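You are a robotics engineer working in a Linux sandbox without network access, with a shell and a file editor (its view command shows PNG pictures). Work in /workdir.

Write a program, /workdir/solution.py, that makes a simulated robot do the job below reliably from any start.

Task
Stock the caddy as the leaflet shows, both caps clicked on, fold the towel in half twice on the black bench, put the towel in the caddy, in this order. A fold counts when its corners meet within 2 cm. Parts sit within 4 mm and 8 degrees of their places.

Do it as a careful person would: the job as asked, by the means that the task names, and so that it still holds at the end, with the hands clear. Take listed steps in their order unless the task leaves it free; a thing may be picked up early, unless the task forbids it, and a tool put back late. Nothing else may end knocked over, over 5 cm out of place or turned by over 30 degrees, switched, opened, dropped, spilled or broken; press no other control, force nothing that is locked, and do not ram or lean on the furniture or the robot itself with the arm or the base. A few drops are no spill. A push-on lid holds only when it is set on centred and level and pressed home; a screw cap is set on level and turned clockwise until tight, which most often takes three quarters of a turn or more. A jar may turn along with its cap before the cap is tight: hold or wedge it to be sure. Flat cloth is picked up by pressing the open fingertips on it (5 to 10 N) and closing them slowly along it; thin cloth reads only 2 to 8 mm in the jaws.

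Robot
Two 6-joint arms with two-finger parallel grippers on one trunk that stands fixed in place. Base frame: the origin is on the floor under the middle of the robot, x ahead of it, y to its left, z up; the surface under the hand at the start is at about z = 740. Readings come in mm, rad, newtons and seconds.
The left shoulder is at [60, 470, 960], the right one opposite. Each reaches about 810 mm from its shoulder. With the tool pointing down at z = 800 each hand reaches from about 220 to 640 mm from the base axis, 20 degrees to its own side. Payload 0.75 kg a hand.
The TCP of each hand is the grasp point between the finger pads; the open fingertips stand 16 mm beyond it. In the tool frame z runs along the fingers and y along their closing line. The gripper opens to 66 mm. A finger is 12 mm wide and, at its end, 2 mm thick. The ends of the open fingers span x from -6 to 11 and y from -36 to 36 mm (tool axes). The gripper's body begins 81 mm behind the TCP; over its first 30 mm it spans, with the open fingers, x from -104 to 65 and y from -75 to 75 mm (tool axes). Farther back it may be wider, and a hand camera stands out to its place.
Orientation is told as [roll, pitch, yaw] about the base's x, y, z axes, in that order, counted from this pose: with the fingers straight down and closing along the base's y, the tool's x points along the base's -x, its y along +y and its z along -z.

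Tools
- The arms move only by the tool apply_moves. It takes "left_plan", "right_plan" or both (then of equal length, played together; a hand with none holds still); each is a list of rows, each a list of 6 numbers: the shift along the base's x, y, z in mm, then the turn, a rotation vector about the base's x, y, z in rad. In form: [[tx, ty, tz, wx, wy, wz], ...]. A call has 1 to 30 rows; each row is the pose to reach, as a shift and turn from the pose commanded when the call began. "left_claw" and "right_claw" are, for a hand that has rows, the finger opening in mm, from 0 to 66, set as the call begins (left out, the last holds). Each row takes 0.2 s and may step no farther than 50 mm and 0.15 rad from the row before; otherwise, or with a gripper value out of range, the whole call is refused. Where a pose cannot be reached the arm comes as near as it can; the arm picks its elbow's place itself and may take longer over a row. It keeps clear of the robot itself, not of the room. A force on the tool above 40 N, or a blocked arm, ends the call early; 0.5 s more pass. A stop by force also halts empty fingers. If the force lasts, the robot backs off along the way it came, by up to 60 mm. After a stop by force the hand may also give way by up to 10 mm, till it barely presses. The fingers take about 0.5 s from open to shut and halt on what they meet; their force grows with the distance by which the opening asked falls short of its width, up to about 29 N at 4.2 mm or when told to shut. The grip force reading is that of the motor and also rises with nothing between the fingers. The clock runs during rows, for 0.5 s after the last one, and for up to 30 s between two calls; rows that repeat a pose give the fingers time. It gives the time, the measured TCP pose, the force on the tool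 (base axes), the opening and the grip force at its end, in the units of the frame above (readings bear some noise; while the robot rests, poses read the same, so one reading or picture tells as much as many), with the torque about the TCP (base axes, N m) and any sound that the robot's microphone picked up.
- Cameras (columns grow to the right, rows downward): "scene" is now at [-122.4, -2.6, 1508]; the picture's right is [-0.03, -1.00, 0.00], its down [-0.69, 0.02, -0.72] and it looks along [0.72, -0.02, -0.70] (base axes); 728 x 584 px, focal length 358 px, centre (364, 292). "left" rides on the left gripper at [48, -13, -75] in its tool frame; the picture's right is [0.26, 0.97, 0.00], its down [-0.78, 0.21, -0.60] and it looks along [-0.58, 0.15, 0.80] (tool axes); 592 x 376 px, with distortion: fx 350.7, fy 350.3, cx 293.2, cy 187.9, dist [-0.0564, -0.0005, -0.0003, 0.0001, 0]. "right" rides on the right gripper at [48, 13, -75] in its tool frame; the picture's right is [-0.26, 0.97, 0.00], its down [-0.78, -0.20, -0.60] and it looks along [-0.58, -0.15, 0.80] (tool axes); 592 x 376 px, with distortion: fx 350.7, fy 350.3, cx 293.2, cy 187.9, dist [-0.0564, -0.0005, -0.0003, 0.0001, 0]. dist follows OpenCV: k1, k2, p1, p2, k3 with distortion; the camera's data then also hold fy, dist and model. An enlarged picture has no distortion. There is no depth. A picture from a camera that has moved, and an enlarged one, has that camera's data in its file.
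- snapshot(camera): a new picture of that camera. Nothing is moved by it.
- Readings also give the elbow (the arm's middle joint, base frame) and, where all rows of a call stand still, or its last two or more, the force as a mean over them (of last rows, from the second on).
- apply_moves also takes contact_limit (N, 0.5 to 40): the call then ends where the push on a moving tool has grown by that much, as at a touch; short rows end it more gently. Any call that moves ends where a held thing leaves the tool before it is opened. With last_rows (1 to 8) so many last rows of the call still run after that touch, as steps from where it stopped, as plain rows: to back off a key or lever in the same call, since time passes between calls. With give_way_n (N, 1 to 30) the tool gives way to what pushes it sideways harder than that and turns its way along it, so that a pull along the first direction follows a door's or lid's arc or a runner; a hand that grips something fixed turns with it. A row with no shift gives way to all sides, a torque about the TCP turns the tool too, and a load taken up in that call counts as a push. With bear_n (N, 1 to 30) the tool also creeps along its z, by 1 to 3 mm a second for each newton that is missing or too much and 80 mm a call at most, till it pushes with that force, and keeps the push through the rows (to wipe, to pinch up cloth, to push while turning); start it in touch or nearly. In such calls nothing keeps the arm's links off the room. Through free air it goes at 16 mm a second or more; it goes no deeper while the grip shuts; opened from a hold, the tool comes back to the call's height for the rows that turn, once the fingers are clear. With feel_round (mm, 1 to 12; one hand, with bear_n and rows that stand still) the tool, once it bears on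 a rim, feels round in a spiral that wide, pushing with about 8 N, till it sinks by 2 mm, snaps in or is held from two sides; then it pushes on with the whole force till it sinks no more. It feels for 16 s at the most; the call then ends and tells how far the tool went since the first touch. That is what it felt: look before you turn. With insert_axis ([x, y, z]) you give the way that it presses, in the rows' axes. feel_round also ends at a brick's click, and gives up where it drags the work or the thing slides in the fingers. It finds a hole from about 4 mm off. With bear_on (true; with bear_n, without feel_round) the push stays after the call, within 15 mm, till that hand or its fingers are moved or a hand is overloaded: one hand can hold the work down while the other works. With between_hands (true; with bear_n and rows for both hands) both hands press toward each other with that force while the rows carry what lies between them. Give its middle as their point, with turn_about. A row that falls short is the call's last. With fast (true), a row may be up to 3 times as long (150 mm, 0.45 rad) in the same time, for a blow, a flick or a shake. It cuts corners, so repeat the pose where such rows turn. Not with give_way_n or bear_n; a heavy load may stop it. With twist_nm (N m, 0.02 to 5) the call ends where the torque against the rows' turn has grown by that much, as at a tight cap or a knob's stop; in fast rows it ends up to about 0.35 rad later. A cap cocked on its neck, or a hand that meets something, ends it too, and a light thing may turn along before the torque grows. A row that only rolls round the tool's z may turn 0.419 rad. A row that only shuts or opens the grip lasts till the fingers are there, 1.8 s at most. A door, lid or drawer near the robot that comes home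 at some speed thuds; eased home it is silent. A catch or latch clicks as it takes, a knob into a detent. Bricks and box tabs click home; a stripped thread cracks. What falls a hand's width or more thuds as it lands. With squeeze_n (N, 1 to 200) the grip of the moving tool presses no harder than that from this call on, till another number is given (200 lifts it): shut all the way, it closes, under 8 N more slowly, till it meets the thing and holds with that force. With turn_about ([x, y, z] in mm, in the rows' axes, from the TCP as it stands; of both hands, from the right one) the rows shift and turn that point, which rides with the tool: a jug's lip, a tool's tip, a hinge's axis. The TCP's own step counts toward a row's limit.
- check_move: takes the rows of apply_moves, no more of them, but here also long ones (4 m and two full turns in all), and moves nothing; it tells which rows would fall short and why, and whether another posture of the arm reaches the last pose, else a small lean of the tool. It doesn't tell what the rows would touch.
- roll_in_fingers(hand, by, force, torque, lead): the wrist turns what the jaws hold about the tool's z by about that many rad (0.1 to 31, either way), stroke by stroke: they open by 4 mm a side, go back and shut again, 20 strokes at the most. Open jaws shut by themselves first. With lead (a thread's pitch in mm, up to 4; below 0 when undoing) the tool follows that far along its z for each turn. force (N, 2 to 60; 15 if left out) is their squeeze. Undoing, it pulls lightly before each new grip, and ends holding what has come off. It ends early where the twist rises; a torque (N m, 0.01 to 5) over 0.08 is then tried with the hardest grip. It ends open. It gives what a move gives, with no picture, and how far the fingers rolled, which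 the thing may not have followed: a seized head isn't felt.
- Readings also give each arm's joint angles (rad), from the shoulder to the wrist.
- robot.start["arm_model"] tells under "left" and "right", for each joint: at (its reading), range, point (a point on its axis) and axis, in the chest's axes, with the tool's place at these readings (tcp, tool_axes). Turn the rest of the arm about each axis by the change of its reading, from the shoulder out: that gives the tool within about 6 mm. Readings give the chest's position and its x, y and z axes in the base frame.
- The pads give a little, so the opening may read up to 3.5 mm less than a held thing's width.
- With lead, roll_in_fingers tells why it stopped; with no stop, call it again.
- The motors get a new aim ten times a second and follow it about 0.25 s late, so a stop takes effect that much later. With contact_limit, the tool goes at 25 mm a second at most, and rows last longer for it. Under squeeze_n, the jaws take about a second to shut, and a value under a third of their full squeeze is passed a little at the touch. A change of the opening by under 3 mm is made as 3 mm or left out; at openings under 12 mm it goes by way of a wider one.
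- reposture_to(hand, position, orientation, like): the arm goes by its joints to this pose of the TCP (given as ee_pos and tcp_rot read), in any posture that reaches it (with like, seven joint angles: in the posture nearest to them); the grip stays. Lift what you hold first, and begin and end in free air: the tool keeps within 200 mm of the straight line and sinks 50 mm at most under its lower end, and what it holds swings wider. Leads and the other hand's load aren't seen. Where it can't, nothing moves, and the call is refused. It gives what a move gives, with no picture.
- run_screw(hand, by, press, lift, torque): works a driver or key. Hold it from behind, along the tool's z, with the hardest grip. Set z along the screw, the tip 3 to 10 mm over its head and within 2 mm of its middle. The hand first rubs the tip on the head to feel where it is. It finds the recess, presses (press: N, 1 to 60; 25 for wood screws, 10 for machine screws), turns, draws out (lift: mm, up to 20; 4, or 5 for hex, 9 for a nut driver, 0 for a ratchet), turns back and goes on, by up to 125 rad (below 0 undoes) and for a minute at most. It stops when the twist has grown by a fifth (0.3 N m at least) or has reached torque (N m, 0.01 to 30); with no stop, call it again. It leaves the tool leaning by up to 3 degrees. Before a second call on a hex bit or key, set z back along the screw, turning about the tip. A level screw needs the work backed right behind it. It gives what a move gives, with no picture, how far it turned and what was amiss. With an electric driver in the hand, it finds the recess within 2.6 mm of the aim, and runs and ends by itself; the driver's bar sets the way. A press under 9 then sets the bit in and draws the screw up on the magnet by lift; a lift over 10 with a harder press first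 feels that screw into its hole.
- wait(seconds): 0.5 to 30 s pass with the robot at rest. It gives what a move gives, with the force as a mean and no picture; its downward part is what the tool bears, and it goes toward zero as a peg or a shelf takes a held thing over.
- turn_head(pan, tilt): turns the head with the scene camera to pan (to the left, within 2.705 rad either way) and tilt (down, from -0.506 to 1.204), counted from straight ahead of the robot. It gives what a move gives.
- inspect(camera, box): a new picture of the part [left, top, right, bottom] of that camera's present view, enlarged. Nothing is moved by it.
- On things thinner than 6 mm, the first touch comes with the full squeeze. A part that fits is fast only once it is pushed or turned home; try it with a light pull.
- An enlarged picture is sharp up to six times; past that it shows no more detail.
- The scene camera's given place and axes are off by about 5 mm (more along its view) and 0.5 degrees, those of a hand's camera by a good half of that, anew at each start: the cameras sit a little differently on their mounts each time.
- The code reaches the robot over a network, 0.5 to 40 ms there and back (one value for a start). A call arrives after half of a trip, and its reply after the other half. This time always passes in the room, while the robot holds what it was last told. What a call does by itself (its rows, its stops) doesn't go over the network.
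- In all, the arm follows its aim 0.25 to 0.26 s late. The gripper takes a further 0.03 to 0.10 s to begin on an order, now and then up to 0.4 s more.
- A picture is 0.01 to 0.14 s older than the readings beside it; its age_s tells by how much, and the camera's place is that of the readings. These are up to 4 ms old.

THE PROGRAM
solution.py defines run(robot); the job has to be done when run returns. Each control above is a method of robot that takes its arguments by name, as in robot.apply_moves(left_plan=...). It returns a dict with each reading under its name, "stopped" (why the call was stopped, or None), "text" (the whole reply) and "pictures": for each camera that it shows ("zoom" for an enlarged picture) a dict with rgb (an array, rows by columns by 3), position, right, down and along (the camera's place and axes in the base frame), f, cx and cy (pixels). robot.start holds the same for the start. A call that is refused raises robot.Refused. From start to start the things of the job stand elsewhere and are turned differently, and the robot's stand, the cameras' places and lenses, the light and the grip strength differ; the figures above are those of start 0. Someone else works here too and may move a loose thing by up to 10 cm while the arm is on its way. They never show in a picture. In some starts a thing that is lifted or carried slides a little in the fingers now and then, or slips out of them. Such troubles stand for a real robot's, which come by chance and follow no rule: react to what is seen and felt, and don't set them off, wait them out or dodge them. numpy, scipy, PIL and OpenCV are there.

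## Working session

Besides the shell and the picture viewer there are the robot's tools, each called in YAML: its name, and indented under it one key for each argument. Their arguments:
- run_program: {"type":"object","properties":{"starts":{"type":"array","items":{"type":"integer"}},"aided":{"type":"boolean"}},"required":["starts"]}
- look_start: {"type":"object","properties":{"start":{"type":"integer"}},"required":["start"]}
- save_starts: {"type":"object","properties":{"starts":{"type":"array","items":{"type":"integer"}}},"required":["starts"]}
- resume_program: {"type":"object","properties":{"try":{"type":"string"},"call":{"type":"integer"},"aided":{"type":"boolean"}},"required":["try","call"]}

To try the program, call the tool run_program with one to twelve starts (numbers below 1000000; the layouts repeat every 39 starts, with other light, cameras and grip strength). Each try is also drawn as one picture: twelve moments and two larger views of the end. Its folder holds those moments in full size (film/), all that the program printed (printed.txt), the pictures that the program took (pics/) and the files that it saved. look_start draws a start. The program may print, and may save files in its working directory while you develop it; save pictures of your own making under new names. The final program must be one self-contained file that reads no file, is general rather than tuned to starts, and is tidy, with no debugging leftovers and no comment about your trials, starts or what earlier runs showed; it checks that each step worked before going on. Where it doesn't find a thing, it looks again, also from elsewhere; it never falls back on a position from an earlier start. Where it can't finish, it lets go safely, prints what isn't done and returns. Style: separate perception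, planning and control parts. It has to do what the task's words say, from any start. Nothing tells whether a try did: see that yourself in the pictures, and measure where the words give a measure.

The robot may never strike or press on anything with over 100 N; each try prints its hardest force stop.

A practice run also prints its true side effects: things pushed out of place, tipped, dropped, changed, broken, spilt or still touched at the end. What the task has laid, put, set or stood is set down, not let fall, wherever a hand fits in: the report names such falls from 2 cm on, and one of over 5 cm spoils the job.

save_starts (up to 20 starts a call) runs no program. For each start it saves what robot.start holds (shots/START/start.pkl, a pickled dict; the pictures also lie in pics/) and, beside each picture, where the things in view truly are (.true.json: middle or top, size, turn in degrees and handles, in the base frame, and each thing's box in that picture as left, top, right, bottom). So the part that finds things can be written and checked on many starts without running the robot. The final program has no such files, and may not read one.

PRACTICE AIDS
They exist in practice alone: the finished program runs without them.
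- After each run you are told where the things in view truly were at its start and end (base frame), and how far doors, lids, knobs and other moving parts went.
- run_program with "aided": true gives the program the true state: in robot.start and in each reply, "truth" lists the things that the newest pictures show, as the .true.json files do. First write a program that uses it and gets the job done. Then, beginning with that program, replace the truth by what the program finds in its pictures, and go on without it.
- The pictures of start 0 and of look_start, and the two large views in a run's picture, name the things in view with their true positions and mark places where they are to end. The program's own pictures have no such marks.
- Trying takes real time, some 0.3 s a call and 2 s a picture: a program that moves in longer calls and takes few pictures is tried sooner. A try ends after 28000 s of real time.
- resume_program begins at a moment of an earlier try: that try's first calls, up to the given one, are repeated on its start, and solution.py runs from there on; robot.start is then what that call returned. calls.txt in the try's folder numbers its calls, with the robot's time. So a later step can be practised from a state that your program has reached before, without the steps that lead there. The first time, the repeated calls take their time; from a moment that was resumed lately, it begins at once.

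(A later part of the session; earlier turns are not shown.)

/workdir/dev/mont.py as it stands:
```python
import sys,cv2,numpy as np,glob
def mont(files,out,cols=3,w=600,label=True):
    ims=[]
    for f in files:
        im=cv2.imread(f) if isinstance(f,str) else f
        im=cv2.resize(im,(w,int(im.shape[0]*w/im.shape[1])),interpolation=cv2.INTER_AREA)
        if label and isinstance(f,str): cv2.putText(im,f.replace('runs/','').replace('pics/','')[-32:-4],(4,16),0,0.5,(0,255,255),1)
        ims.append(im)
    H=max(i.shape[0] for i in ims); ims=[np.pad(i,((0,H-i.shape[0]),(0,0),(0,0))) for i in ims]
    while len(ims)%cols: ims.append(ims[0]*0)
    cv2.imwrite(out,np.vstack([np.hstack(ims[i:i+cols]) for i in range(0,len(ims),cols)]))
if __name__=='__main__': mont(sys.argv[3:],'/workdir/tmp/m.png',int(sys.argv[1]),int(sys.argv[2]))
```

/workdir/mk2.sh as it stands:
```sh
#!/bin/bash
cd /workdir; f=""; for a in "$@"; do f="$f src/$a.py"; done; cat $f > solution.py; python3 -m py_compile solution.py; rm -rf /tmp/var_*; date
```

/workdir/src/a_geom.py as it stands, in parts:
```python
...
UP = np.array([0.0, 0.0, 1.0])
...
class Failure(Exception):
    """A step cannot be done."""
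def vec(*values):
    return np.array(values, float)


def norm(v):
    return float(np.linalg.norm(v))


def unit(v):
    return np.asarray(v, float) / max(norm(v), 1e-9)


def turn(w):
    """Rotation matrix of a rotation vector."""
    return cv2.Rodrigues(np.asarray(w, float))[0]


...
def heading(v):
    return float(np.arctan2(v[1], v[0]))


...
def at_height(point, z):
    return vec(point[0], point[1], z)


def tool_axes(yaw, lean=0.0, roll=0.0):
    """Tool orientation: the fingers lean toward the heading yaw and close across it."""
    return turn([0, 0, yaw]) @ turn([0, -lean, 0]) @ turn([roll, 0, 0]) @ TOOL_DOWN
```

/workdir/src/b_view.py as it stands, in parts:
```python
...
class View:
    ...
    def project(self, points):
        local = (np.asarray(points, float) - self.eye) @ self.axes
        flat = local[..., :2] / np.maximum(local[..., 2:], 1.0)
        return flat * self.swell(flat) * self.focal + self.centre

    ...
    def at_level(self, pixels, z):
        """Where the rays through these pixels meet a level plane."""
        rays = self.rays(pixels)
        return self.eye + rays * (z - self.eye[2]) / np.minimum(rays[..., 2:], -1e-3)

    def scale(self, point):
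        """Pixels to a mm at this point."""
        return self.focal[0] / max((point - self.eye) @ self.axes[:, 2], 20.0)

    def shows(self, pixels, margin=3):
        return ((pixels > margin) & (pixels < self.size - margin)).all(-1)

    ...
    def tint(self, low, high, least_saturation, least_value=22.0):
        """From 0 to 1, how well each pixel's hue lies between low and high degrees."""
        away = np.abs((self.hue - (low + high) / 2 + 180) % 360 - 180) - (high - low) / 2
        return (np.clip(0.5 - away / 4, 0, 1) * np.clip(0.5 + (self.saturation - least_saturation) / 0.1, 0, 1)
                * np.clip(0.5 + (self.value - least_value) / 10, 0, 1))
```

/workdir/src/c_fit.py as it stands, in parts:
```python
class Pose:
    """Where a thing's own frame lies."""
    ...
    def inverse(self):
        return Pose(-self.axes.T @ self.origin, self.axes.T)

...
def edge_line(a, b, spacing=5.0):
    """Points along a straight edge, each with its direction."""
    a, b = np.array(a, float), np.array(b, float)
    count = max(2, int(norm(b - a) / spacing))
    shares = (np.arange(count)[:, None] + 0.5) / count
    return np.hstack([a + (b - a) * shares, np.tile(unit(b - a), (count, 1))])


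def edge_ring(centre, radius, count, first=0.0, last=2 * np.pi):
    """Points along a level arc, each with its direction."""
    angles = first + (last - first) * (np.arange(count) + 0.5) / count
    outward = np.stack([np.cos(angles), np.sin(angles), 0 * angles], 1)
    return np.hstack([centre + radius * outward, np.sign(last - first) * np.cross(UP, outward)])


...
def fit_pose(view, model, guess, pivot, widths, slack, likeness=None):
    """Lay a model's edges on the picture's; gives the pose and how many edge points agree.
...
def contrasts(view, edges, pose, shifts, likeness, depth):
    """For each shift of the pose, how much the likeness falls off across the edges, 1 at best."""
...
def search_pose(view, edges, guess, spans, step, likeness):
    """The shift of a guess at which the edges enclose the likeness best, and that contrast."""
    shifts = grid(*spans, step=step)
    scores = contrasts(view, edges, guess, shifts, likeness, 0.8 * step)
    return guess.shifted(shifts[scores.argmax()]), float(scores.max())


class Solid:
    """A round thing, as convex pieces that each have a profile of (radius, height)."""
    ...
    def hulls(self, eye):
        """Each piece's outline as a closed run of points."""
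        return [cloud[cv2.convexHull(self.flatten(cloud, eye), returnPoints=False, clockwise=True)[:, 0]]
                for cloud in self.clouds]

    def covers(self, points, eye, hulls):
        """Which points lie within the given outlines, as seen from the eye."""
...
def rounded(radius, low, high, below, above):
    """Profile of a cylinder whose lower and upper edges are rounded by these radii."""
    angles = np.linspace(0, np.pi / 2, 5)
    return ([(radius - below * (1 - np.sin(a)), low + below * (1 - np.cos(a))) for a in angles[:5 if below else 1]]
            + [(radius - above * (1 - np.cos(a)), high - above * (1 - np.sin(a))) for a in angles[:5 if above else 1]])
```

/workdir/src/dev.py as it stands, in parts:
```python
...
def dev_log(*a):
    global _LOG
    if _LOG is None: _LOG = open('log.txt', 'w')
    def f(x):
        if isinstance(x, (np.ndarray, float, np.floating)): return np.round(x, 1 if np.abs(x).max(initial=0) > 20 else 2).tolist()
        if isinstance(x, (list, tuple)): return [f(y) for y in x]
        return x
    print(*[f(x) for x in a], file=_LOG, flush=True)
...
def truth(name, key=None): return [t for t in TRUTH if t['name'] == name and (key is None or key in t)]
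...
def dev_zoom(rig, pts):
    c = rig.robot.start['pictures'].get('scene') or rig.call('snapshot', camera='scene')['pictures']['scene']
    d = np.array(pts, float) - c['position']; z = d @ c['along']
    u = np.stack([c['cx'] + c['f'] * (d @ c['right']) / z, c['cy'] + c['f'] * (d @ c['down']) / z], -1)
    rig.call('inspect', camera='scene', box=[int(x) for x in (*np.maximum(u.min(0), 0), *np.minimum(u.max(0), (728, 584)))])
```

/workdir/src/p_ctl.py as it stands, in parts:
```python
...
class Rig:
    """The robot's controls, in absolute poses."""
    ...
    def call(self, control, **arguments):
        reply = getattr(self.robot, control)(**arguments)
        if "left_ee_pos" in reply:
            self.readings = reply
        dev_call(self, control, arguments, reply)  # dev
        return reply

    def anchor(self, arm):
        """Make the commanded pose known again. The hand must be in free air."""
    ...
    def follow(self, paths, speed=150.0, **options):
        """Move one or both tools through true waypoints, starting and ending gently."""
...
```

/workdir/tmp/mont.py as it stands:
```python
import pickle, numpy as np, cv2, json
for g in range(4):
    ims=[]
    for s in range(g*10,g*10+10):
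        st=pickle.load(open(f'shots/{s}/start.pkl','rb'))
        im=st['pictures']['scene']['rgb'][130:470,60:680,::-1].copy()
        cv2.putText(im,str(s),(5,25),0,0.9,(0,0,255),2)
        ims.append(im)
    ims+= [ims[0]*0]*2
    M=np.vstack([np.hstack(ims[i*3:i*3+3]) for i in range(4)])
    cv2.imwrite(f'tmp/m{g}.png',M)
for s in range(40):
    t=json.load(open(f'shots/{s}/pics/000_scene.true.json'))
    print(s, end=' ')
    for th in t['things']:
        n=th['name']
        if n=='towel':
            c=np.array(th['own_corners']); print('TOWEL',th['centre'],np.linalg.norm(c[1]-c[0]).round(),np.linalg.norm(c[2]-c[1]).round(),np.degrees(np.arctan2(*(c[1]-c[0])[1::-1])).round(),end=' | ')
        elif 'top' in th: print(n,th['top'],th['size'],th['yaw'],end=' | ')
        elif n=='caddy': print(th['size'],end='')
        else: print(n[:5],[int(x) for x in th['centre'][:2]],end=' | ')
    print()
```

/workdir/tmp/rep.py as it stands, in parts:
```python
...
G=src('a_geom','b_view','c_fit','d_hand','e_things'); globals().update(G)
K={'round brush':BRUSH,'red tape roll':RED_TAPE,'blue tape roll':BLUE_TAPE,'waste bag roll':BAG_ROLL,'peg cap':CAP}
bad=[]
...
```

View /workdir/tmp/m.png

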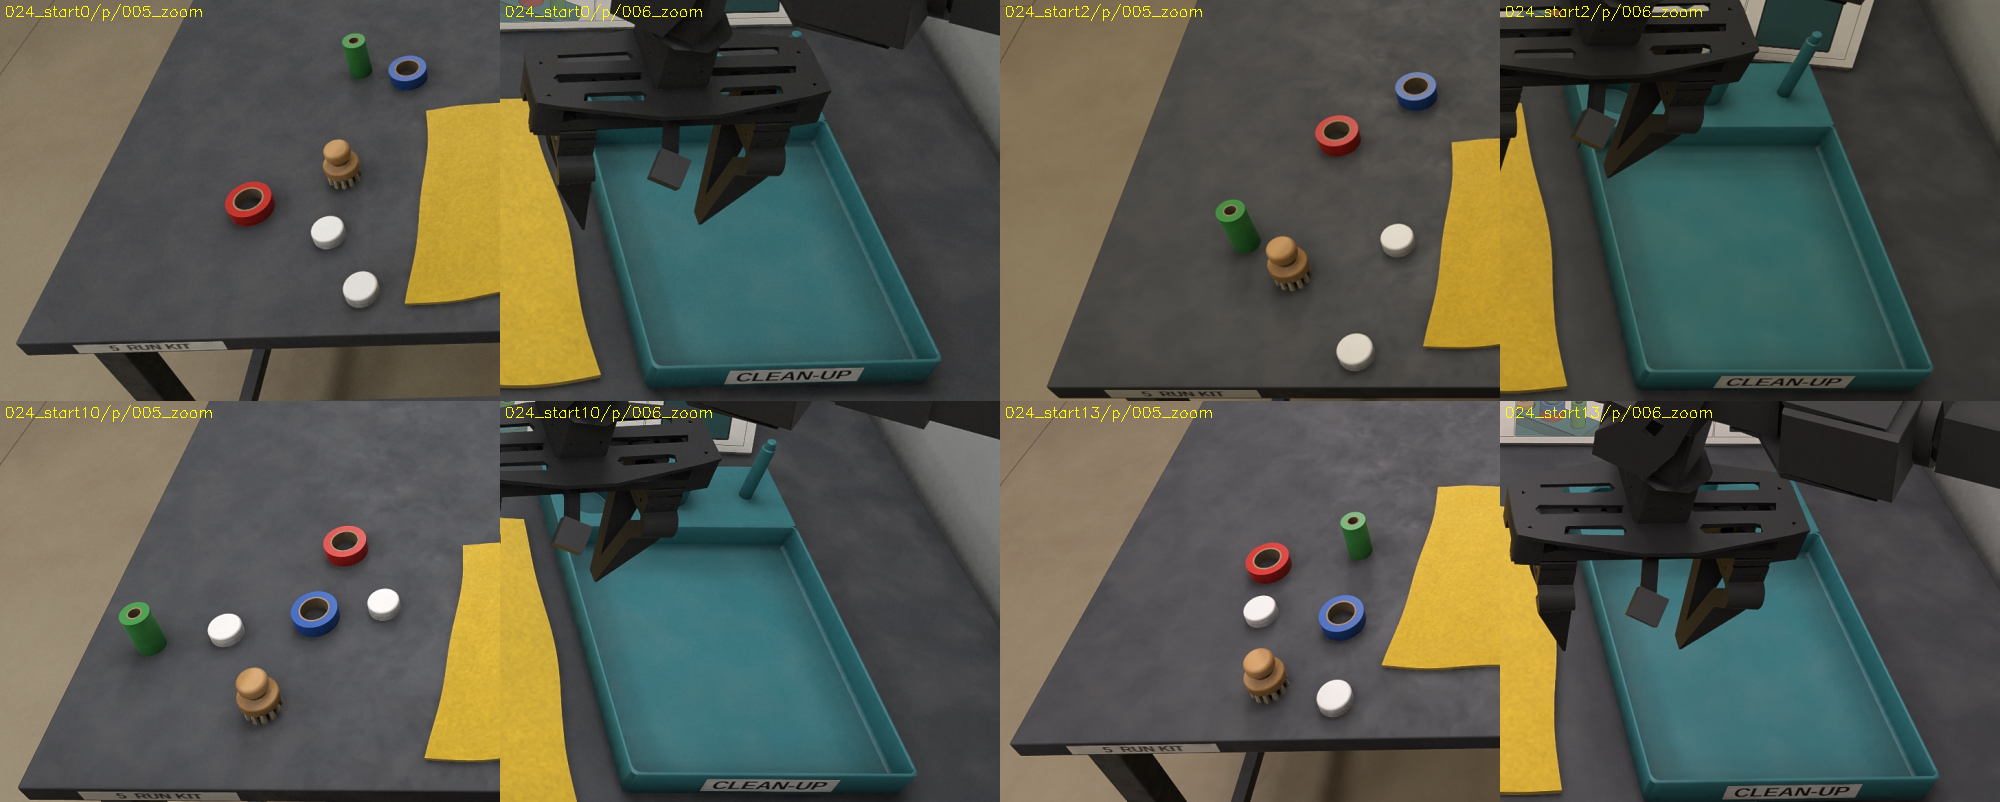

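```bash
cd /workdir && cp src/e_things.py src/old_e_things.py && cp src/p_ctl.py src/old_p_ctl.py && cat > src/e_things.py <<'E'
BENCH = 740.0
TOWEL_THICKNESS = 6.0


class Kind:
    """A kind of part: its shape, its colour, its width in the jaws and the fingertips' height on it."""

    def __init__(self, name, solid, tint, width, tips):
        self.name, self.solid, self.tint = name, solid, tint
        self.width, self.tips = width, tips

    def likeness(self, view):
        if self.tint:
            return view.tint(*self.tint)
        return 2.2 * np.log(view.rgb.min(2) + 5)

    def mask(self, view):
        if self.tint:
            return view.tint(*self.tint) > 0.5
        return (view.saturation < 0.2) & (view.value > max(110.0, 1.5 * np.percentile(view.value, 30)))


TAPE = Solid([rounded(26.5, 0, 19, 0, 0)], core=17.8)
BRUSH = Kind("brush", Solid([rounded(15.9, 38.2, 56, 5, 5), rounded(22, 16.4, 30.4, 0.3, 4.8)]), (20, 40, 0.28), 31, 36)
RED_TAPE = Kind("red tape", TAPE, (-20, 22, 0.3), 53, 6)
BLUE_TAPE = Kind("blue tape", TAPE, (205, 250, 0.3), 53, 6)
BAG_ROLL = Kind("bag roll", Solid([rounded(15.7, 0, 60, 0, 0)], core=7.9), (64, 152, 0.22), 31, 32)
CAP = Kind("cap", Solid([rounded(19, 0, 16.2, 0, 3.6)]), None, 37, 5)


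class Sighting:
    """A fitted pose, with how well the picture bears it out."""

    def __init__(self, kind, pose, contrast, agreeing, seen):
        self.kind, self.pose, self.contrast, self.seen = kind, pose, contrast, seen
        self.share = agreeing / max(seen, 1)

    @property
    def foot(self):
        return self.pose.origin

    @property
    def sure(self):
        return self.share > 0.7 and self.contrast > 0.3 and self.seen > 20


def fit_part(view, kind, guess, spans, slack):
    """Look for a part around a guess; slack is for its tilt, its place and its height."""
    solid, likeness = kind.solid, kind.likeness(view)
    rough = search_pose(view, solid.edges(guess.inverse()(view.eye)), guess, spans, 2.0, likeness)[0]
    width = max(5.0, 3.2 * view.scale(rough(solid.middle)))
    tilt, aside, height = slack
    pose, agreeing, seen = fit_pose(view, solid.edges, rough, solid.middle, np.geomspace(width, 3, 5).tolist() + [3],
                                    [tilt] * 3 + [aside, aside, height], likeness)
    contrast = contrasts(view, solid.edges(pose.inverse()(view.eye)), pose, np.zeros((1, 3)), likeness, 1.5)[0]
    return Sighting(kind, pose, float(contrast), agreeing, seen)


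def hide_part(view, kind, pose):
    for hull in kind.solid.hulls(pose.inverse()(view.eye)):
        pixels = np.int32(view.project(pose(hull)))
        cv2.fillPoly(view.hidden, [pixels], 1.0)
        cv2.polylines(view.hidden, [pixels], True, 1.0, 11)


def patches(view, mask, z, least, most):
    """Middles, at this height, of a mask's patches that measure between these areas."""
    mask = cv2.morphologyEx(np.uint8(mask & (view.hidden == 0)), cv2.MORPH_OPEN, np.ones((3, 3), np.uint8))
    _, _, stats, centres = cv2.connectedComponentsWithStats(mask)
    middles = view.at_level(centres[1:] + 0.5, z)
    return [middle for middle, area in zip(middles, stats[1:, cv2.CC_STAT_AREA])
            if least < area / view.scale(middle) ** 2 < most]


def find_parts(view, kind, ground):
    """Standing parts of one kind, the best seen first; ground(point) is the height there, or None."""
    solid, found = kind.solid, []
    size = 2 * solid.radius * max(solid.height, solid.radius)
    for middle in patches(view, kind.mask(view), BENCH + 0.6 * solid.height, 0.12 * size, 4 * size):
        level = ground(middle)
        if level is not None:
            guess = Pose(at_height(view.at_level(view.project(middle), level + 0.6 * solid.height), level))
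            sighting = fit_part(view, kind, guess, (26, 26, 0), (0.01, 8, 0.3))
            if sighting.share > 0.4 and sighting.contrast > 0.25:
                found.append(sighting)
    found.sort(key=lambda sighting: -sighting.share * sighting.contrast)
    return [a for i, a in enumerate(found) if all(norm(a.foot - b.foot) > 2 * solid.radius - 8 for b in found[:i])]


def largest_outline(mask):
    """The pixels round a mask's largest patch, or None."""
    mask = cv2.morphologyEx(np.uint8(mask), cv2.MORPH_OPEN, np.ones((3, 3), np.uint8))
    contours = cv2.findContours(mask, cv2.RETR_EXTERNAL, cv2.CHAIN_APPROX_NONE)[0]
    best = max(contours, key=cv2.contourArea, default=None)
    return None if best is None or cv2.contourArea(best) < 400 else best[:, 0] + 0.5


def enclosing_box(points):
    """Middle, lengthwise direction, length and width of the smallest level box round these points."""
    a, b, c, _ = np.c_[cv2.boxPoints(cv2.minAreaRect(np.float32(points[:, :2]))), np.zeros(4)]
    short, long = sorted([b - a, c - b], key=norm)
    return at_height((a + c) / 2, BENCH), unit(long), norm(long), norm(short)


# The caddy's frame has its origin on the bench under the middle of the tray, and x toward the pegs.
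RIM, TRAY_FLOOR = 30.0, 4.0
TRAY_HALF = vec(117, 100)
WELL, THICK_PEG, THIN_PEG = vec(162.4, 72, RIM), vec(162.4, -4, RIM), vec(162.4, -74.6, RIM)
STUD = Solid([[(3.6, 0), (3.6, 7), (2.6, 8)]])
PEGS = [(Solid([[(15, 0), (15, 38.5), (13.5, 40)]]), THICK_PEG), (STUD, at_height(THICK_PEG, 70)),
        (Solid([[(5.7, 0), (5.7, 60.5), (4.7, 61.5)]]), THIN_PEG), (STUD, at_height(THIN_PEG, 91.5))]
RIM_LINES = [((-125, -105.9), (116, -105.9)), ((125, -108), (200.5, -108)), ((200.5, -108), (200.5, 108)),
             ((200.5, 108), (125, 108)), ((116, 105.9), (-125, 105.9)), ((-125, 105.9), (-125, -105.9)),
             ((122.1, -100), (122.1, 100))]
RIM_EDGES = np.vstack([edge_line((*a, RIM), (*b, RIM), 3.5)[1:-1] for a, b in RIM_LINES] + [edge_ring(WELL, 23.5, 40)])


class Seat:
    """A part's place in the caddy; top is the height of the rim or stud that it goes over."""

    def __init__(self, name, kind, place, height, top):
        self.name, self.kind, self.foot, self.top = name, kind, at_height(place, height), top


LEAFLET = [Seat("the brush in the well", BRUSH, WELL, 12, RIM),
           Seat("the red tape on the thick peg", RED_TAPE, THICK_PEG, 30, 78),
           Seat("the blue tape on the thick peg", BLUE_TAPE, THICK_PEG, 49, 78),
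           Seat("the bag roll on the thin peg", BAG_ROLL, THIN_PEG, 30, 99.5),
           Seat("a cap on the thin peg", CAP, THIN_PEG, 91.5, 99.5),
           Seat("a cap on the thick peg", CAP, THICK_PEG, 70, 78)]


def caddy_edges(eye, filled):
    """The caddy's edges that are seen from the eye, past its pegs and the parts on the filled seats."""
    runs = [RIM_EDGES] + [solid.edges(eye - foot)[::1 if solid.height > 20 else 3] + np.r_[foot, 0, 0, 0]
                          for solid, foot in PEGS]
    owners = np.repeat(np.arange(-1, len(PEGS)), [len(run) for run in runs])
    edges = np.vstack(runs)
    hidden = np.zeros(len(edges), bool)
    for i, (solid, foot) in enumerate(PEGS + [(seat.kind.solid, seat.foot) for seat in filled]):
        under = (edges[:, 2] < foot[2] + solid.height - 0.5) & (owners != i)
        hidden[under] |= solid.covers(edges[under, :3] - foot, eye - foot, solid.hulls(eye - foot))
    return edges[~hidden]


def fit_caddy(view, filled, guess, pivot, span, slack):
    """Look for the caddy within span of a guess; slack is for its tilt, its turn, its place and its height."""
    edges = caddy_edges(guess.inverse()(view.eye), filled)
    edges = edges[view.shows(view.project(guess(edges[:, :3])), -60)]
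    if len(edges) < 20:
        return Sighting(None, guess, 0.0, 0, 0)
    rough, contrast = search_pose(view, edges[::2], guess, (span, span, 0), 2.0, view.tones / 0.7)
    width = max(6.0, 4 * view.scale(guess(pivot)))
    tilt, yaw, aside, height = slack
    pose, agreeing, seen = fit_pose(view, lambda eye: caddy_edges(eye, filled), rough, pivot,
                                    np.geomspace(width, 3, 6).tolist() + [2.5],
                                    [tilt, tilt, yaw, aside, aside, height], caddy_tint(view))
    return Sighting(None, pose, contrast, agreeing, seen)


def caddy_tint(view):
    return view.tint(165, 203, 0.25)


def guess_caddy(view):
    """The caddy's rough pose, both ways round."""
    outline = largest_outline(caddy_tint(view) > 0.5)
    if outline is None:
        return []
    count = max(1, int(9 * view.scale(view.at_level(outline.mean(0), BENCH))))
    body = np.zeros(view.hue.shape, np.uint8)
    cv2.fillPoly(body, [np.int32(outline)], 1)
    outline = largest_outline(cv2.morphologyEx(body, cv2.MORPH_OPEN, np.ones((2 * count + 1,) * 2, np.uint8)))
    if outline is None:
        return []
    middle, lengthwise, _, _ = enclosing_box(view.at_level(outline, BENCH + RIM / 2))
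    return [Pose(middle - 38 * way, turn(heading(way) * UP)) for way in (lengthwise, -lengthwise)]


def towel_tint(view):
    return view.tint(39, 60, 0.45)


class Towel:
    """The outline of the towel, lying so many layers thick."""

    def __init__(self, view, layers=1, base=BENCH):
        pixels = largest_outline(towel_tint(view) > 0.5)
        if pixels is None:
            raise Failure("the towel is not to be seen")
        self.top = base + layers * TOWEL_THICKNESS
        outline = view.at_level(pixels, self.top)
        outward = np.cross(np.roll(outline, -6, 0) - np.roll(outline, 6, 0), UP)
        outward *= np.sign(((outline - outline.mean(0)) * outward).sum())
        facing = ((view.eye - outline) * outward).sum(1) > 0
        outline[facing] = view.at_level(pixels[facing], base + 1.5)
        self.outline = outline * [1, 1, 0] + self.top * UP
        self.polygon = np.float32(self.outline[:, :2])
        self.area = cv2.contourArea(self.polygon)
        middle, lengthwise, self.length, self.width = enclosing_box(self.outline)
        self.middle = at_height(middle, self.top)
        self.left = max([lengthwise, -lengthwise, np.cross(UP, lengthwise), np.cross(lengthwise, UP)], key=lambda v: v[1])
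        self.ahead = np.cross(self.left, UP)

    def corner(self, ahead, left):
        """The corner that lies farthest that way; each sign is 1 or -1."""
        return self.outline[np.argmax(self.outline @ (ahead * self.ahead + left * self.left))]

    def depth(self, point):
        """How far inside the outline a point lies; below 0 outside."""
        return cv2.pointPolygonTest(self.polygon, (float(point[0]), float(point[1])), True)

    def edge(self, point, way, half_width=8.0):
        """Where the line through a point leaves the towel, going this way."""
        offsets = self.outline - point
        near = (np.abs(offsets @ np.cross(UP, way)) < half_width) & ((self.outline - self.middle) @ way > 0)
        if not near.any():
            raise Failure("the towel's edge is not where it should be")
        return at_height(point + np.median(offsets[near] @ way) * way, self.top)


E
cat > src/x_s.py <<'E'
def run(robot):
  try:
    rig=Rig(robot); L,R=rig.left,rig.right
    for a in rig.arms.values(): rig.anchor(a)
    rig.follow({L:[(vec(340,480,1030),tool_axes(0))],R:[(vec(340,-480,1030),tool_axes(0))]},speed=240)
    rig.call('snapshot',camera='scene')
    cad=at_height(truth('caddy','top')[0]['top'],740)
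    dev_zoom(rig,[[190,600,740],[190,100,740],[850,600,800],[850,100,800]])
    dev_zoom(rig,[cad+[-150,140,0],cad+[-150,-140,0],cad+[230,140,100],cad+[230,-140,100]])
    dev_zoom(rig,[[200,300,740],[200,-330,740],[720,300,760],[720,-330,760]])
    dev_zoom(rig,[cad+[330,250,0],cad+[330,-200,0],cad+[420,250,300],cad+[420,-200,300]])
    C=np.array(truth('towel')[0]['own_corners']); m=C.mean(0)
    rig.follow({L:[(vec(C[:2,0].max()+70,m[1]+120,850),tool_axes(-.5))],R:[(cad+[162-75,-4,145],tool_axes(0,.15))]},speed=240)
    rig.call('snapshot',camera='left'); rig.call('snapshot',camera='right'); dev_zoom(rig,[cad+[-150,140,0],cad+[-150,-140,0],cad+[230,140,100],cad+[230,-140,100]])
  except Exception:
    import traceback; dev_log('RES ERR',traceback.format_exc()[-600:])
E
./mk2.sh a_geom b_view c_fit d_hand e_things dev k_kin p_ctl x_s
```

```text
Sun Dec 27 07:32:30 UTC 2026
```

run_program:
  starts: [3,5,6,7,8,14,18,29,32,34,35,38]
  aided: true

```text
start 3: the program ran to its end; ended at 9 s after 12 calls; force stops 0; side effects: none; picture: runs/026_start3/film.png
truly, at the start (base frame, mm): round brush middle [304.0, 242.0, 768.0], turned -52.0 degrees; red tape roll middle [310.0, 378.0, 749.0], turned -46.0 degrees; blue tape roll middle [644.0, 268.0, 749.0], turned -20.0 degrees; waste bag roll middle [240.0, 462.0, 770.0], turned 151.0 degrees; peg cap middle [223.0, 308.0, 748.0], turned -29.0 degrees; peg cap middle [552.0, 327.0, 748.0], turned 95.0 degrees; towel middle [369.0, -27.0, 743.0], its own corners [[236.0, 195.0, 743.0], [201.0, -206.0, 743.0], [496.0, -241.0, 743.0], [531.0, 159.0, 743.0]], 100% lying open; black bench top [514.0, -30.0, 740.0], turned 0.0 degrees; caddy top [360.0, -375.0, 744.0], turned -90.0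 degrees; caddy middle [398.0, -375.0, 790.0], turned -90.0 degrees
truly, at the end (base frame, mm): round brush middle [304.0, 242.0, 768.0], turned -52.0 degrees; red tape roll middle [310.0, 378.0, 749.0], turned -46.0 degrees; blue tape roll middle [644.0, 268.0, 749.0], turned -20.0 degrees; waste bag roll middle [240.0, 462.0, 770.0], turned 151.0 degrees; peg cap middle [223.0, 308.0, 748.0], turned -29.0 degrees; peg cap middle [552.0, 327.0, 748.0], turned 95.0 degrees; towel middle [369.0, -27.0, 743.0], its own corners [[236.0, 195.0, 743.0], [201.0, -206.0, 743.0], [496.0, -241.0, 743.0], [531.0, 159.0, 743.0]], 100% lying open; black bench top [514.0, -30.0, 740.0], turned 0.0 degrees; caddy top [360.0, -375.0, 744.0], turned -90.0 degrees; caddy middle [398.0, -375.0, 790.0], turned -90.0 degrees; leaflet middle [740.0, -407.0, 873.0], turned -91.0 degrees

start 5: the program ran to its end; ended at 9 s after 12 calls; force stops 0; side effects: none; picture: runs/026_start5/film.png
truly, at the start (base frame, mm): round brush middle [433.0, 255.0, 768.0], turned -144.0 degrees; red tape roll middle [422.0, 408.0, 749.0], turned 166.0 degrees; blue tape roll middle [577.0, 226.0, 749.0], turned 89.0 degrees; waste bag roll middle [779.0, 289.0, 770.0], turned 166.0 degrees; peg cap middle [588.0, 330.0, 748.0], turned 70.0 degrees; peg cap middle [361.0, 313.0, 748.0], turned -148.0 degrees; towel middle [470.0, 30.0, 743.0], its own corners [[318.0, 240.0, 743.0], [318.0, -162.0, 743.0], [614.0, -172.0, 743.0], [608.0, 226.0, 762.0]], 100% lying open; black bench top [614.0, -30.0, 740.0], turned 0.0 degrees; caddy top [460.0, -375.0, 744.0], turned -90.0 degrees
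truly, at the end (base frame, mm): round brush middle [433.0, 255.0, 768.0], turned -144.0 degrees; red tape roll middle [422.0, 408.0, 749.0], turned 166.0 degrees; waste bag roll middle [779.0, 289.0, 770.0], turned 166.0 degrees; peg cap middle [588.0, 330.0, 748.0], turned 70.0 degrees; peg cap middle [361.0, 313.0, 748.0], turned -148.0 degrees; towel middle [470.0, 30.0, 743.0], its own corners [[318.0, 240.0, 743.0], [318.0, -162.0, 743.0], [614.0, -172.0, 743.0], [608.0, 226.0, 762.0]], 100% lying open; black bench top [614.0, -30.0, 740.0], turned 0.0 degrees; caddy top [460.0, -375.0, 744.0], turned -90.0 degrees; caddy middle [498.0, -375.0, 790.0], turned -90.0 degrees; leaflet middle [792.0, -399.0, 873.0], turned -88.0 degrees

start 6: the program ran to its end; ended at 9 s after 12 calls; force stops 0; side effects: none; picture: runs/026_start6/film.png
truly, at the start (base frame, mm): round brush middle [699.0, 375.0, 768.0], turned -165.0 degrees; red tape roll middle [469.0, 461.0, 749.0], turned -81.0 degrees; blue tape roll middle [371.0, 435.0, 749.0], turned -178.0 degrees; waste bag roll middle [388.0, 283.0, 770.0], turned -157.0 degrees; peg cap middle [521.0, 365.0, 748.0], turned -179.0 degrees; peg cap middle [519.0, 273.0, 748.0], turned -126.0 degrees; towel middle [546.0, 5.0, 743.0], its own corners [[395.0, 214.0, 743.0], [394.0, -188.0, 743.0], [691.0, -198.0, 743.0], [691.0, 204.0, 743.0]], 100% lying open; black bench top [664.0, -30.0, 740.0], turned 0.0 degrees; caddy top [510.0, -375.0, 744.0], turned -90.0 degrees
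truly, at the end (base frame, mm): round brush middle [699.0, 375.0, 768.0], turned -165.0 degrees; red tape roll middle [469.0, 461.0, 749.0], turned -81.0 degrees; blue tape roll middle [371.0, 435.0, 749.0], turned -178.0 degrees; waste bag roll middle [388.0, 283.0, 770.0], turned -157.0 degrees; peg cap middle [521.0, 365.0, 748.0], turned -179.0 degrees; peg cap middle [519.0, 273.0, 748.0], turned -126.0 degrees; towel middle [546.0, 5.0, 743.0], its own corners [[395.0, 214.0, 743.0], [394.0, -188.0, 743.0], [691.0, -198.0, 743.0], [691.0, 204.0, 743.0]], 100% lying open; black bench top [664.0, -30.0, 740.0], turned 0.0 degrees; caddy top [510.0, -375.0, 744.0], turned -90.0 degrees; caddy middle [548.0, -375.0, 790.0], turned -90.0 degrees; leaflet middle [851.0, -396.0, 873.0], turned -89.0 degrees

start 7: the program ran to its end; ended at 9 s after 12 calls; force stops 0; side effects: none; picture: runs/026_start7/film.png
truly, at the start (base frame, mm): round brush middle [363.0, 401.0, 768.0], turned -148.0 degrees; red tape roll middle [701.0, 186.0, 749.0], turned 34.0 degrees; blue tape roll middle [361.0, 303.0, 749.0], turned 78.0 degrees; waste bag roll middle [656.0, 446.0, 770.0], turned 50.0 degrees; peg cap middle [533.0, 293.0, 748.0], turned 75.0 degrees; peg cap middle [378.0, 218.0, 748.0], turned 76.0 degrees; towel middle [523.0, -32.0, 743.0], its own corners [[384.0, 186.0, 743.0], [360.0, -216.0, 743.0], [656.0, -243.0, 743.0], [679.0, 158.0, 743.0]], 100% lying open; black bench top [614.0, -30.0, 740.0], turned 0.0 degrees; caddy top [460.0, -375.0, 744.0], turned -90.0 degrees; caddy middle [498.0, -375.0, 790.0], turned -90.0 degrees
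truly, at the end (base frame, mm): round brush middle [363.0, 401.0, 768.0], turned -148.0 degrees; blue tape roll middle [361.0, 303.0, 749.0], turned 78.0 degrees; peg cap middle [533.0, 293.0, 748.0], turned 75.0 degrees; peg cap middle [378.0, 218.0, 748.0], turned 76.0 degrees; towel middle [523.0, -32.0, 743.0], its own corners [[384.0, 186.0, 743.0], [360.0, -216.0, 743.0], [656.0, -243.0, 743.0], [679.0, 158.0, 743.0]], 100% lying open; black bench top [614.0, -30.0, 740.0], turned 0.0 degrees; caddy top [460.0, -375.0, 744.0], turned -90.0 degrees; caddy middle [498.0, -375.0, 790.0], turned -90.0 degrees; leaflet middle [830.0, -378.0, 873.0], turned -89.0 degrees

start 8: the program ran to its end; ended at 9 s after 12 calls; force stops 0; side effects: none; picture: runs/026_start8/film.png
truly, at the start (base frame, mm): round brush middle [308.0, 346.0, 768.0], turned -83.0 degrees; red tape roll middle [541.0, 210.0, 749.0], turned 29.0 degrees; blue tape roll middle [349.0, 269.0, 749.0], turned -37.0 degrees; waste bag roll middle [520.0, 353.0, 770.0], turned 93.0 degrees; peg cap middle [341.0, 163.0, 748.0], turned -89.0 degrees; peg cap middle [448.0, 408.0, 748.0], turned 105.0 degrees; towel middle [477.0, -72.0, 743.0], its own corners [[352.0, 148.0, 758.0], [305.0, -247.0, 743.0], [599.0, -289.0, 743.0], [642.0, 110.0, 743.0]], 100% lying open; black bench top [564.0, -80.0, 740.0], turned 0.0 degrees; caddy top [410.0, -425.0, 744.0], turned -90.0 degrees
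truly, at the end (base frame, mm): round brush middle [308.0, 346.0, 768.0], turned -83.0 degrees; red tape roll middle [541.0, 210.0, 749.0], turned 29.0 degrees; blue tape roll middle [349.0, 269.0, 749.0], turned -37.0 degrees; waste bag roll middle [520.0, 353.0, 770.0], turned 93.0 degrees; peg cap middle [341.0, 163.0, 748.0], turned -89.0 degrees; peg cap middle [448.0, 408.0, 748.0], turned 105.0 degrees; towel middle [477.0, -72.0, 743.0], its own corners [[352.0, 148.0, 758.0], [305.0, -247.0, 743.0], [599.0, -289.0, 743.0], [642.0, 110.0, 743.0]], 100% lying open; black bench top [564.0, -80.0, 740.0], turned 0.0 degrees; caddy top [410.0, -425.0, 744.0], turned -90.0 degrees; caddy middle [448.0, -425.0, 790.0], turned -90.0 degrees; leaflet middle [757.0, -461.0, 873.0], turned -92.0 degrees

start 14: the program ran to its end; ended at 9 s after 12 calls; force stops 0; side effects: none; picture: runs/026_start14/film.png
truly, at the start (base frame, mm): round brush middle [488.0, 400.0, 768.0], turned -170.0 degrees; red tape roll middle [432.0, 273.0, 749.0], turned -108.0 degrees; blue tape roll middle [345.0, 325.0, 749.0], turned -36.0 degrees; waste bag roll middle [616.0, 442.0, 770.0], turned 18.0 degrees; peg cap middle [678.0, 197.0, 748.0], turned 102.0 degrees; peg cap middle [422.0, 397.0, 748.0], turned -113.0 degrees; towel middle [401.0, -3.0, 743.0], its own corners [[248.0, 205.0, 743.0], [251.0, -197.0, 743.0], [548.0, -205.0, 743.0], [545.0, 197.0, 743.0]], 100% lying open; black bench top [564.0, -30.0, 740.0], turned 0.0 degrees; caddy top [410.0, -375.0, 744.0], turned -90.0 degrees; caddy middle [448.0, -375.0, 790.0], turned -90.0 degrees
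truly, at the end (base frame, mm): round brush middle [488.0, 400.0, 768.0], turned -170.0 degrees; red tape roll middle [432.0, 273.0, 749.0], turned -108.0 degrees; blue tape roll middle [345.0, 325.0, 749.0], turned -36.0 degrees; peg cap middle [678.0, 197.0, 748.0], turned 102.0 degrees; peg cap middle [422.0, 397.0, 748.0], turned -113.0 degrees; towel middle [401.0, -3.0, 743.0], its own corners [[248.0, 205.0, 743.0], [251.0, -197.0, 743.0], [548.0, -205.0, 743.0], [545.0, 197.0, 743.0]], 100% lying open; black bench top [564.0, -30.0, 740.0], turned 0.0 degrees; caddy top [410.0, -375.0, 744.0], turned -90.0 degrees; caddy middle [448.0, -375.0, 790.0], turned -90.0 degrees; leaflet middle [766.0, -401.0, 873.0], turned -83.0 degrees

start 18: the program ran to its end; ended at 9 s after 12 calls; force stops 0; side effects: none; picture: runs/026_start18/film.png
truly, at the start (base frame, mm): round brush middle [349.0, 470.0, 768.0], turned -139.0 degrees; red tape roll middle [593.0, 269.0, 749.0], turned 174.0 degrees; blue tape roll middle [245.0, 227.0, 749.0], turned 11.0 degrees; waste bag roll middle [318.0, 216.0, 770.0], turned 42.0 degrees; peg cap middle [566.0, 190.0, 748.0], turned -123.0 degrees; peg cap middle [321.0, 313.0, 748.0], turned -5.0 degrees; towel middle [389.0, -21.0, 743.0], its own corners [[237.0, 188.0, 743.0], [238.0, -215.0, 743.0], [535.0, -224.0, 743.0], [534.0, 179.0, 743.0]], 100% lying open; black bench top [514.0, -30.0, 740.0], turned 0.0 degrees; caddy top [360.0, -375.0, 744.0], turned -90.0 degrees; caddy middle [398.0, -375.0, 790.0], turned -90.0 degrees; leaflet middle [721.0, -337.0, 873.0], turned -91.0 degrees
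truly, at the end (base frame, mm): round brush middle [349.0, 470.0, 768.0], turned -139.0 degrees; red tape roll middle [593.0, 269.0, 749.0], turned 174.0 degrees; blue tape roll middle [245.0, 227.0, 749.0], turned 11.0 degrees; waste bag roll middle [318.0, 216.0, 770.0], turned 42.0 degrees; peg cap middle [566.0, 190.0, 748.0], turned -123.0 degrees; peg cap middle [321.0, 313.0, 748.0], turned -5.0 degrees; towel middle [389.0, -21.0, 743.0], its own corners [[237.0, 188.0, 743.0], [238.0, -215.0, 743.0], [535.0, -224.0, 743.0], [534.0, 179.0, 743.0]], 100% lying open; black bench top [514.0, -30.0, 740.0], turned 0.0 degrees; caddy top [360.0, -375.0, 744.0], turned -90.0 degrees; caddy middle [398.0, -375.0, 790.0], turned -90.0 degrees; leaflet middle [721.0, -337.0, 873.0], turned -91.0 degrees

start 29: the program ran to its end; ended at 9 s after 12 calls; force stops 0; side effects: none; picture: runs/026_start29/film.png
truly, at the start (base frame, mm): round brush middle [705.0, 365.0, 768.0], turned -7.0 degrees; red tape roll middle [392.0, 317.0, 749.0], turned -15.0 degrees; blue tape roll middle [491.0, 342.0, 749.0], turned 130.0 degrees; waste bag roll middle [706.0, 205.0, 770.0], turned 45.0 degrees; peg cap middle [445.0, 459.0, 748.0], turned -48.0 degrees; peg cap middle [409.0, 246.0, 748.0], turned 16.0 degrees; towel middle [528.0, -31.0, 743.0], its own corners [[379.0, 180.0, 743.0], [374.0, -222.0, 743.0], [670.0, -236.0, 743.0], [676.0, 166.0, 743.0]], 100% lying open; black bench top [664.0, -30.0, 740.0], turned 0.0 degrees; caddy top [510.0, -375.0, 744.0], turned -90.0 degrees
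truly, at the end (base frame, mm): red tape roll middle [392.0, 317.0, 749.0], turned -15.0 degrees; blue tape roll middle [491.0, 342.0, 749.0], turned 130.0 degrees; peg cap middle [445.0, 459.0, 748.0], turned -48.0 degrees; peg cap middle [409.0, 246.0, 748.0], turned 16.0 degrees; towel middle [528.0, -31.0, 743.0], its own corners [[379.0, 180.0, 743.0], [374.0, -222.0, 743.0], [670.0, -236.0, 743.0], [676.0, 166.0, 743.0]], 100% lying open; black bench top [664.0, -30.0, 740.0], turned 0.0 degrees; caddy top [510.0, -375.0, 744.0], turned -90.0 degrees; caddy middle [548.0, -375.0, 790.0], turned -90.0 degrees; leaflet middle [855.0, -296.0, 873.0], turned -87.0 degrees

start 32: the program ran to its end; ended at 10 s after 12 calls; force stops 0; side effects: none; picture: runs/026_start32/film.png
truly, at the start (base frame, mm): round brush middle [355.0, 300.0, 768.0], turned -177.0 degrees; red tape roll middle [240.0, 232.0, 749.0], turned 104.0 degrees; blue tape roll middle [441.0, 380.0, 749.0], turned 118.0 degrees; waste bag roll middle [404.0, 223.0, 770.0], turned 135.0 degrees; peg cap middle [359.0, 405.0, 748.0], turned -56.0 degrees; peg cap middle [583.0, 207.0, 748.0], turned -145.0 degrees; towel middle [393.0, -95.0, 743.0], its own corners [[240.0, 113.0, 743.0], [242.0, -289.0, 743.0], [539.0, -297.0, 743.0], [537.0, 105.0, 743.0]], 100% lying open; black bench top [514.0, -80.0, 740.0], turned 0.0 degrees; caddy top [360.0, -425.0, 744.0], turned -90.0 degrees; caddy middle [398.0, -425.0, 790.0], turned -90.0 degrees
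truly, at the end (base frame, mm): round brush middle [355.0, 300.0, 768.0], turned -177.0 degrees; red tape roll middle [240.0, 232.0, 749.0], turned 104.0 degrees; blue tape roll middle [441.0, 380.0, 749.0], turned 118.0 degrees; waste bag roll middle [404.0, 223.0, 770.0], turned 135.0 degrees; peg cap middle [359.0, 405.0, 748.0], turned -56.0 degrees; peg cap middle [583.0, 207.0, 748.0], turned -145.0 degrees; towel middle [393.0, -95.0, 743.0], its own corners [[240.0, 113.0, 743.0], [242.0, -289.0, 743.0], [539.0, -297.0, 743.0], [537.0, 105.0, 743.0]], 100% lying open; black bench top [514.0, -80.0, 740.0], turned 0.0 degrees; caddy top [360.0, -425.0, 744.0], turned -90.0 degrees; caddy middle [398.0, -425.0, 790.0], turned -90.0 degrees; leaflet middle [718.0, -327.0, 873.0], turned -87.0 degrees

start 34: the program ran to its end; ended at 9 s after 12 calls; force stops 0; side effects: none; picture: runs/026_start34/film.png
truly, at the start (base frame, mm): round brush middle [500.0, 294.0, 768.0], turned 30.0 degrees; red tape roll middle [638.0, 403.0, 749.0], turned 145.0 degrees; blue tape roll middle [360.0, 279.0, 749.0], turned 98.0 degrees; waste bag roll middle [434.0, 408.0, 770.0], turned -30.0 degrees; peg cap middle [473.0, 209.0, 748.0], turned -77.0 degrees; peg cap middle [618.0, 276.0, 748.0], turned 118.0 degrees; towel middle [468.0, -17.0, 743.0], its own corners [[326.0, 199.0, 743.0], [307.0, -203.0, 743.0], [604.0, -226.0, 743.0], [622.0, 175.0, 743.0]], 100% lying open; black bench top [614.0, -30.0, 740.0], turned 0.0 degrees; caddy top [460.0, -375.0, 744.0], turned -90.0 degrees
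truly, at the end (base frame, mm): round brush middle [500.0, 294.0, 768.0], turned 30.0 degrees; blue tape roll middle [360.0, 279.0, 749.0], turned 98.0 degrees; waste bag roll middle [434.0, 408.0, 770.0], turned -30.0 degrees; peg cap middle [473.0, 209.0, 748.0], turned -77.0 degrees; peg cap middle [618.0, 276.0, 748.0], turned 118.0 degrees; towel middle [468.0, -17.0, 743.0], its own corners [[326.0, 199.0, 743.0], [307.0, -203.0, 743.0], [604.0, -226.0, 743.0], [622.0, 175.0, 743.0]], 100% lying open; black bench top [614.0, -30.0, 740.0], turned 0.0 degrees; caddy top [460.0, -375.0, 744.0], turned -90.0 degrees; caddy middle [498.0, -375.0, 790.0], turned -90.0 degrees; leaflet middle [808.0, -359.0, 873.0], turned -99.0 degrees

start 35: the program ran to its end; ended at 9 s after 12 calls; force stops 0; side effects: none; picture: runs/026_start35/film.png
truly, at the start (base frame, mm): round brush middle [440.0, 243.0, 768.0], turned 170.0 degrees; red tape roll middle [451.0, 503.0, 749.0], turned -115.0 degrees; blue tape roll middle [672.0, 306.0, 749.0], turned 110.0 degrees; waste bag roll middle [494.0, 333.0, 770.0], turned 121.0 degrees; peg cap middle [352.0, 290.0, 748.0], turned 1.0 degrees; peg cap middle [697.0, 161.0, 748.0], turned -103.0 degrees; towel middle [529.0, 14.0, 743.0], its own corners [[370.0, 218.0, 743.0], [383.0, -184.0, 743.0], [680.0, -184.0, 743.0], [667.0, 218.0, 743.0]], 100% lying open; black bench top [614.0, -30.0, 740.0], turned 0.0 degrees; caddy top [460.0, -375.0, 744.0], turned -90.0 degrees; caddy middle [498.0, -375.0, 790.0], turned -90.0 degrees
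truly, at the end (base frame, mm): round brush middle [440.0, 243.0, 768.0], turned 170.0 degrees; red tape roll middle [451.0, 503.0, 749.0], turned -115.0 degrees; blue tape roll middle [672.0, 306.0, 749.0], turned 110.0 degrees; waste bag roll middle [494.0, 333.0, 770.0], turned 121.0 degrees; peg cap middle [352.0, 290.0, 748.0], turned 1.0 degrees; peg cap middle [697.0, 161.0, 748.0], turned -103.0 degrees; towel middle [529.0, 14.0, 743.0], its own corners [[370.0, 218.0, 743.0], [383.0, -184.0, 743.0], [680.0, -184.0, 743.0], [667.0, 218.0, 743.0]], 100% lying open; black bench top [614.0, -30.0, 740.0], turned 0.0 degrees; caddy top [460.0, -375.0, 744.0], turned -90.0 degrees; caddy middle [498.0, -375.0, 790.0], turned -90.0 degrees; leaflet middle [803.0, -401.0, 873.0], turned -86.0 degrees

start 38: the program ran to its end; ended at 10 s after 12 calls; force stops 0; side effects: none; picture: runs/026_start38/film.png
truly, at the start (base frame, mm): round brush middle [323.0, 252.0, 768.0], turned 32.0 degrees; red tape roll middle [356.0, 358.0, 749.0], turned 57.0 degrees; blue tape roll middle [456.0, 348.0, 749.0], turned -45.0 degrees; waste bag roll middle [408.0, 265.0, 770.0], turned 152.0 degrees; peg cap middle [475.0, 168.0, 748.0], turned 14.0 degrees; peg cap middle [553.0, 228.0, 748.0], turned 79.0 degrees; towel middle [419.0, -76.0, 743.0], its own corners [[248.0, 118.0, 743.0], [285.0, -282.0, 743.0], [582.0, -264.0, 743.0], [544.0, 136.0, 743.0]], 100% lying open; black bench top [564.0, -80.0, 740.0], turned 0.0 degrees; caddy top [410.0, -425.0, 744.0], turned -90.0 degrees; caddy middle [448.0, -425.0, 790.0], turned -90.0 degrees
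truly, at the end (base frame, mm): round brush middle [323.0, 252.0, 768.0], turned 32.0 degrees; red tape roll middle [356.0, 358.0, 749.0], turned 57.0 degrees; blue tape roll middle [456.0, 348.0, 749.0], turned -45.0 degrees; waste bag roll middle [408.0, 265.0, 770.0], turned 152.0 degrees; peg cap middle [475.0, 168.0, 748.0], turned 14.0 degrees; peg cap middle [553.0, 228.0, 748.0], turned 79.0 degrees; towel middle [419.0, -76.0, 743.0], its own corners [[248.0, 118.0, 743.0], [285.0, -282.0, 743.0], [582.0, -264.0, 743.0], [544.0, 136.0, 743.0]], 100% lying open; black bench top [564.0, -80.0, 740.0], turned 0.0 degrees; caddy top [410.0, -425.0, 744.0], turned -90.0 degrees; caddy middle [448.0, -425.0, 790.0], turned -90.0 degrees; leaflet middle [756.0, -445.0, 873.0], turned -89.0 degrees
```

```bash
cd /workdir; ls runs/026_start5/p; python3 dev/mont.py 4 480 runs/026_start5/p/00[5678]*.png runs/026_start8/p/005*.png runs/026_start8/p/01[012]*.png runs/026_start3/p/00[567]*.png runs/026_start3/p/012*png
```

```text
004_scene.json
004_scene.png
005_zoom.json
005_zoom.png
006_zoom.json
006_zoom.png
007_zoom.json
007_zoom.png
008_zoom.json
008_zoom.png
010_left.json
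010_left.png
011_right.json
011_right.png
012_zoom.json
012_zoom.png
```

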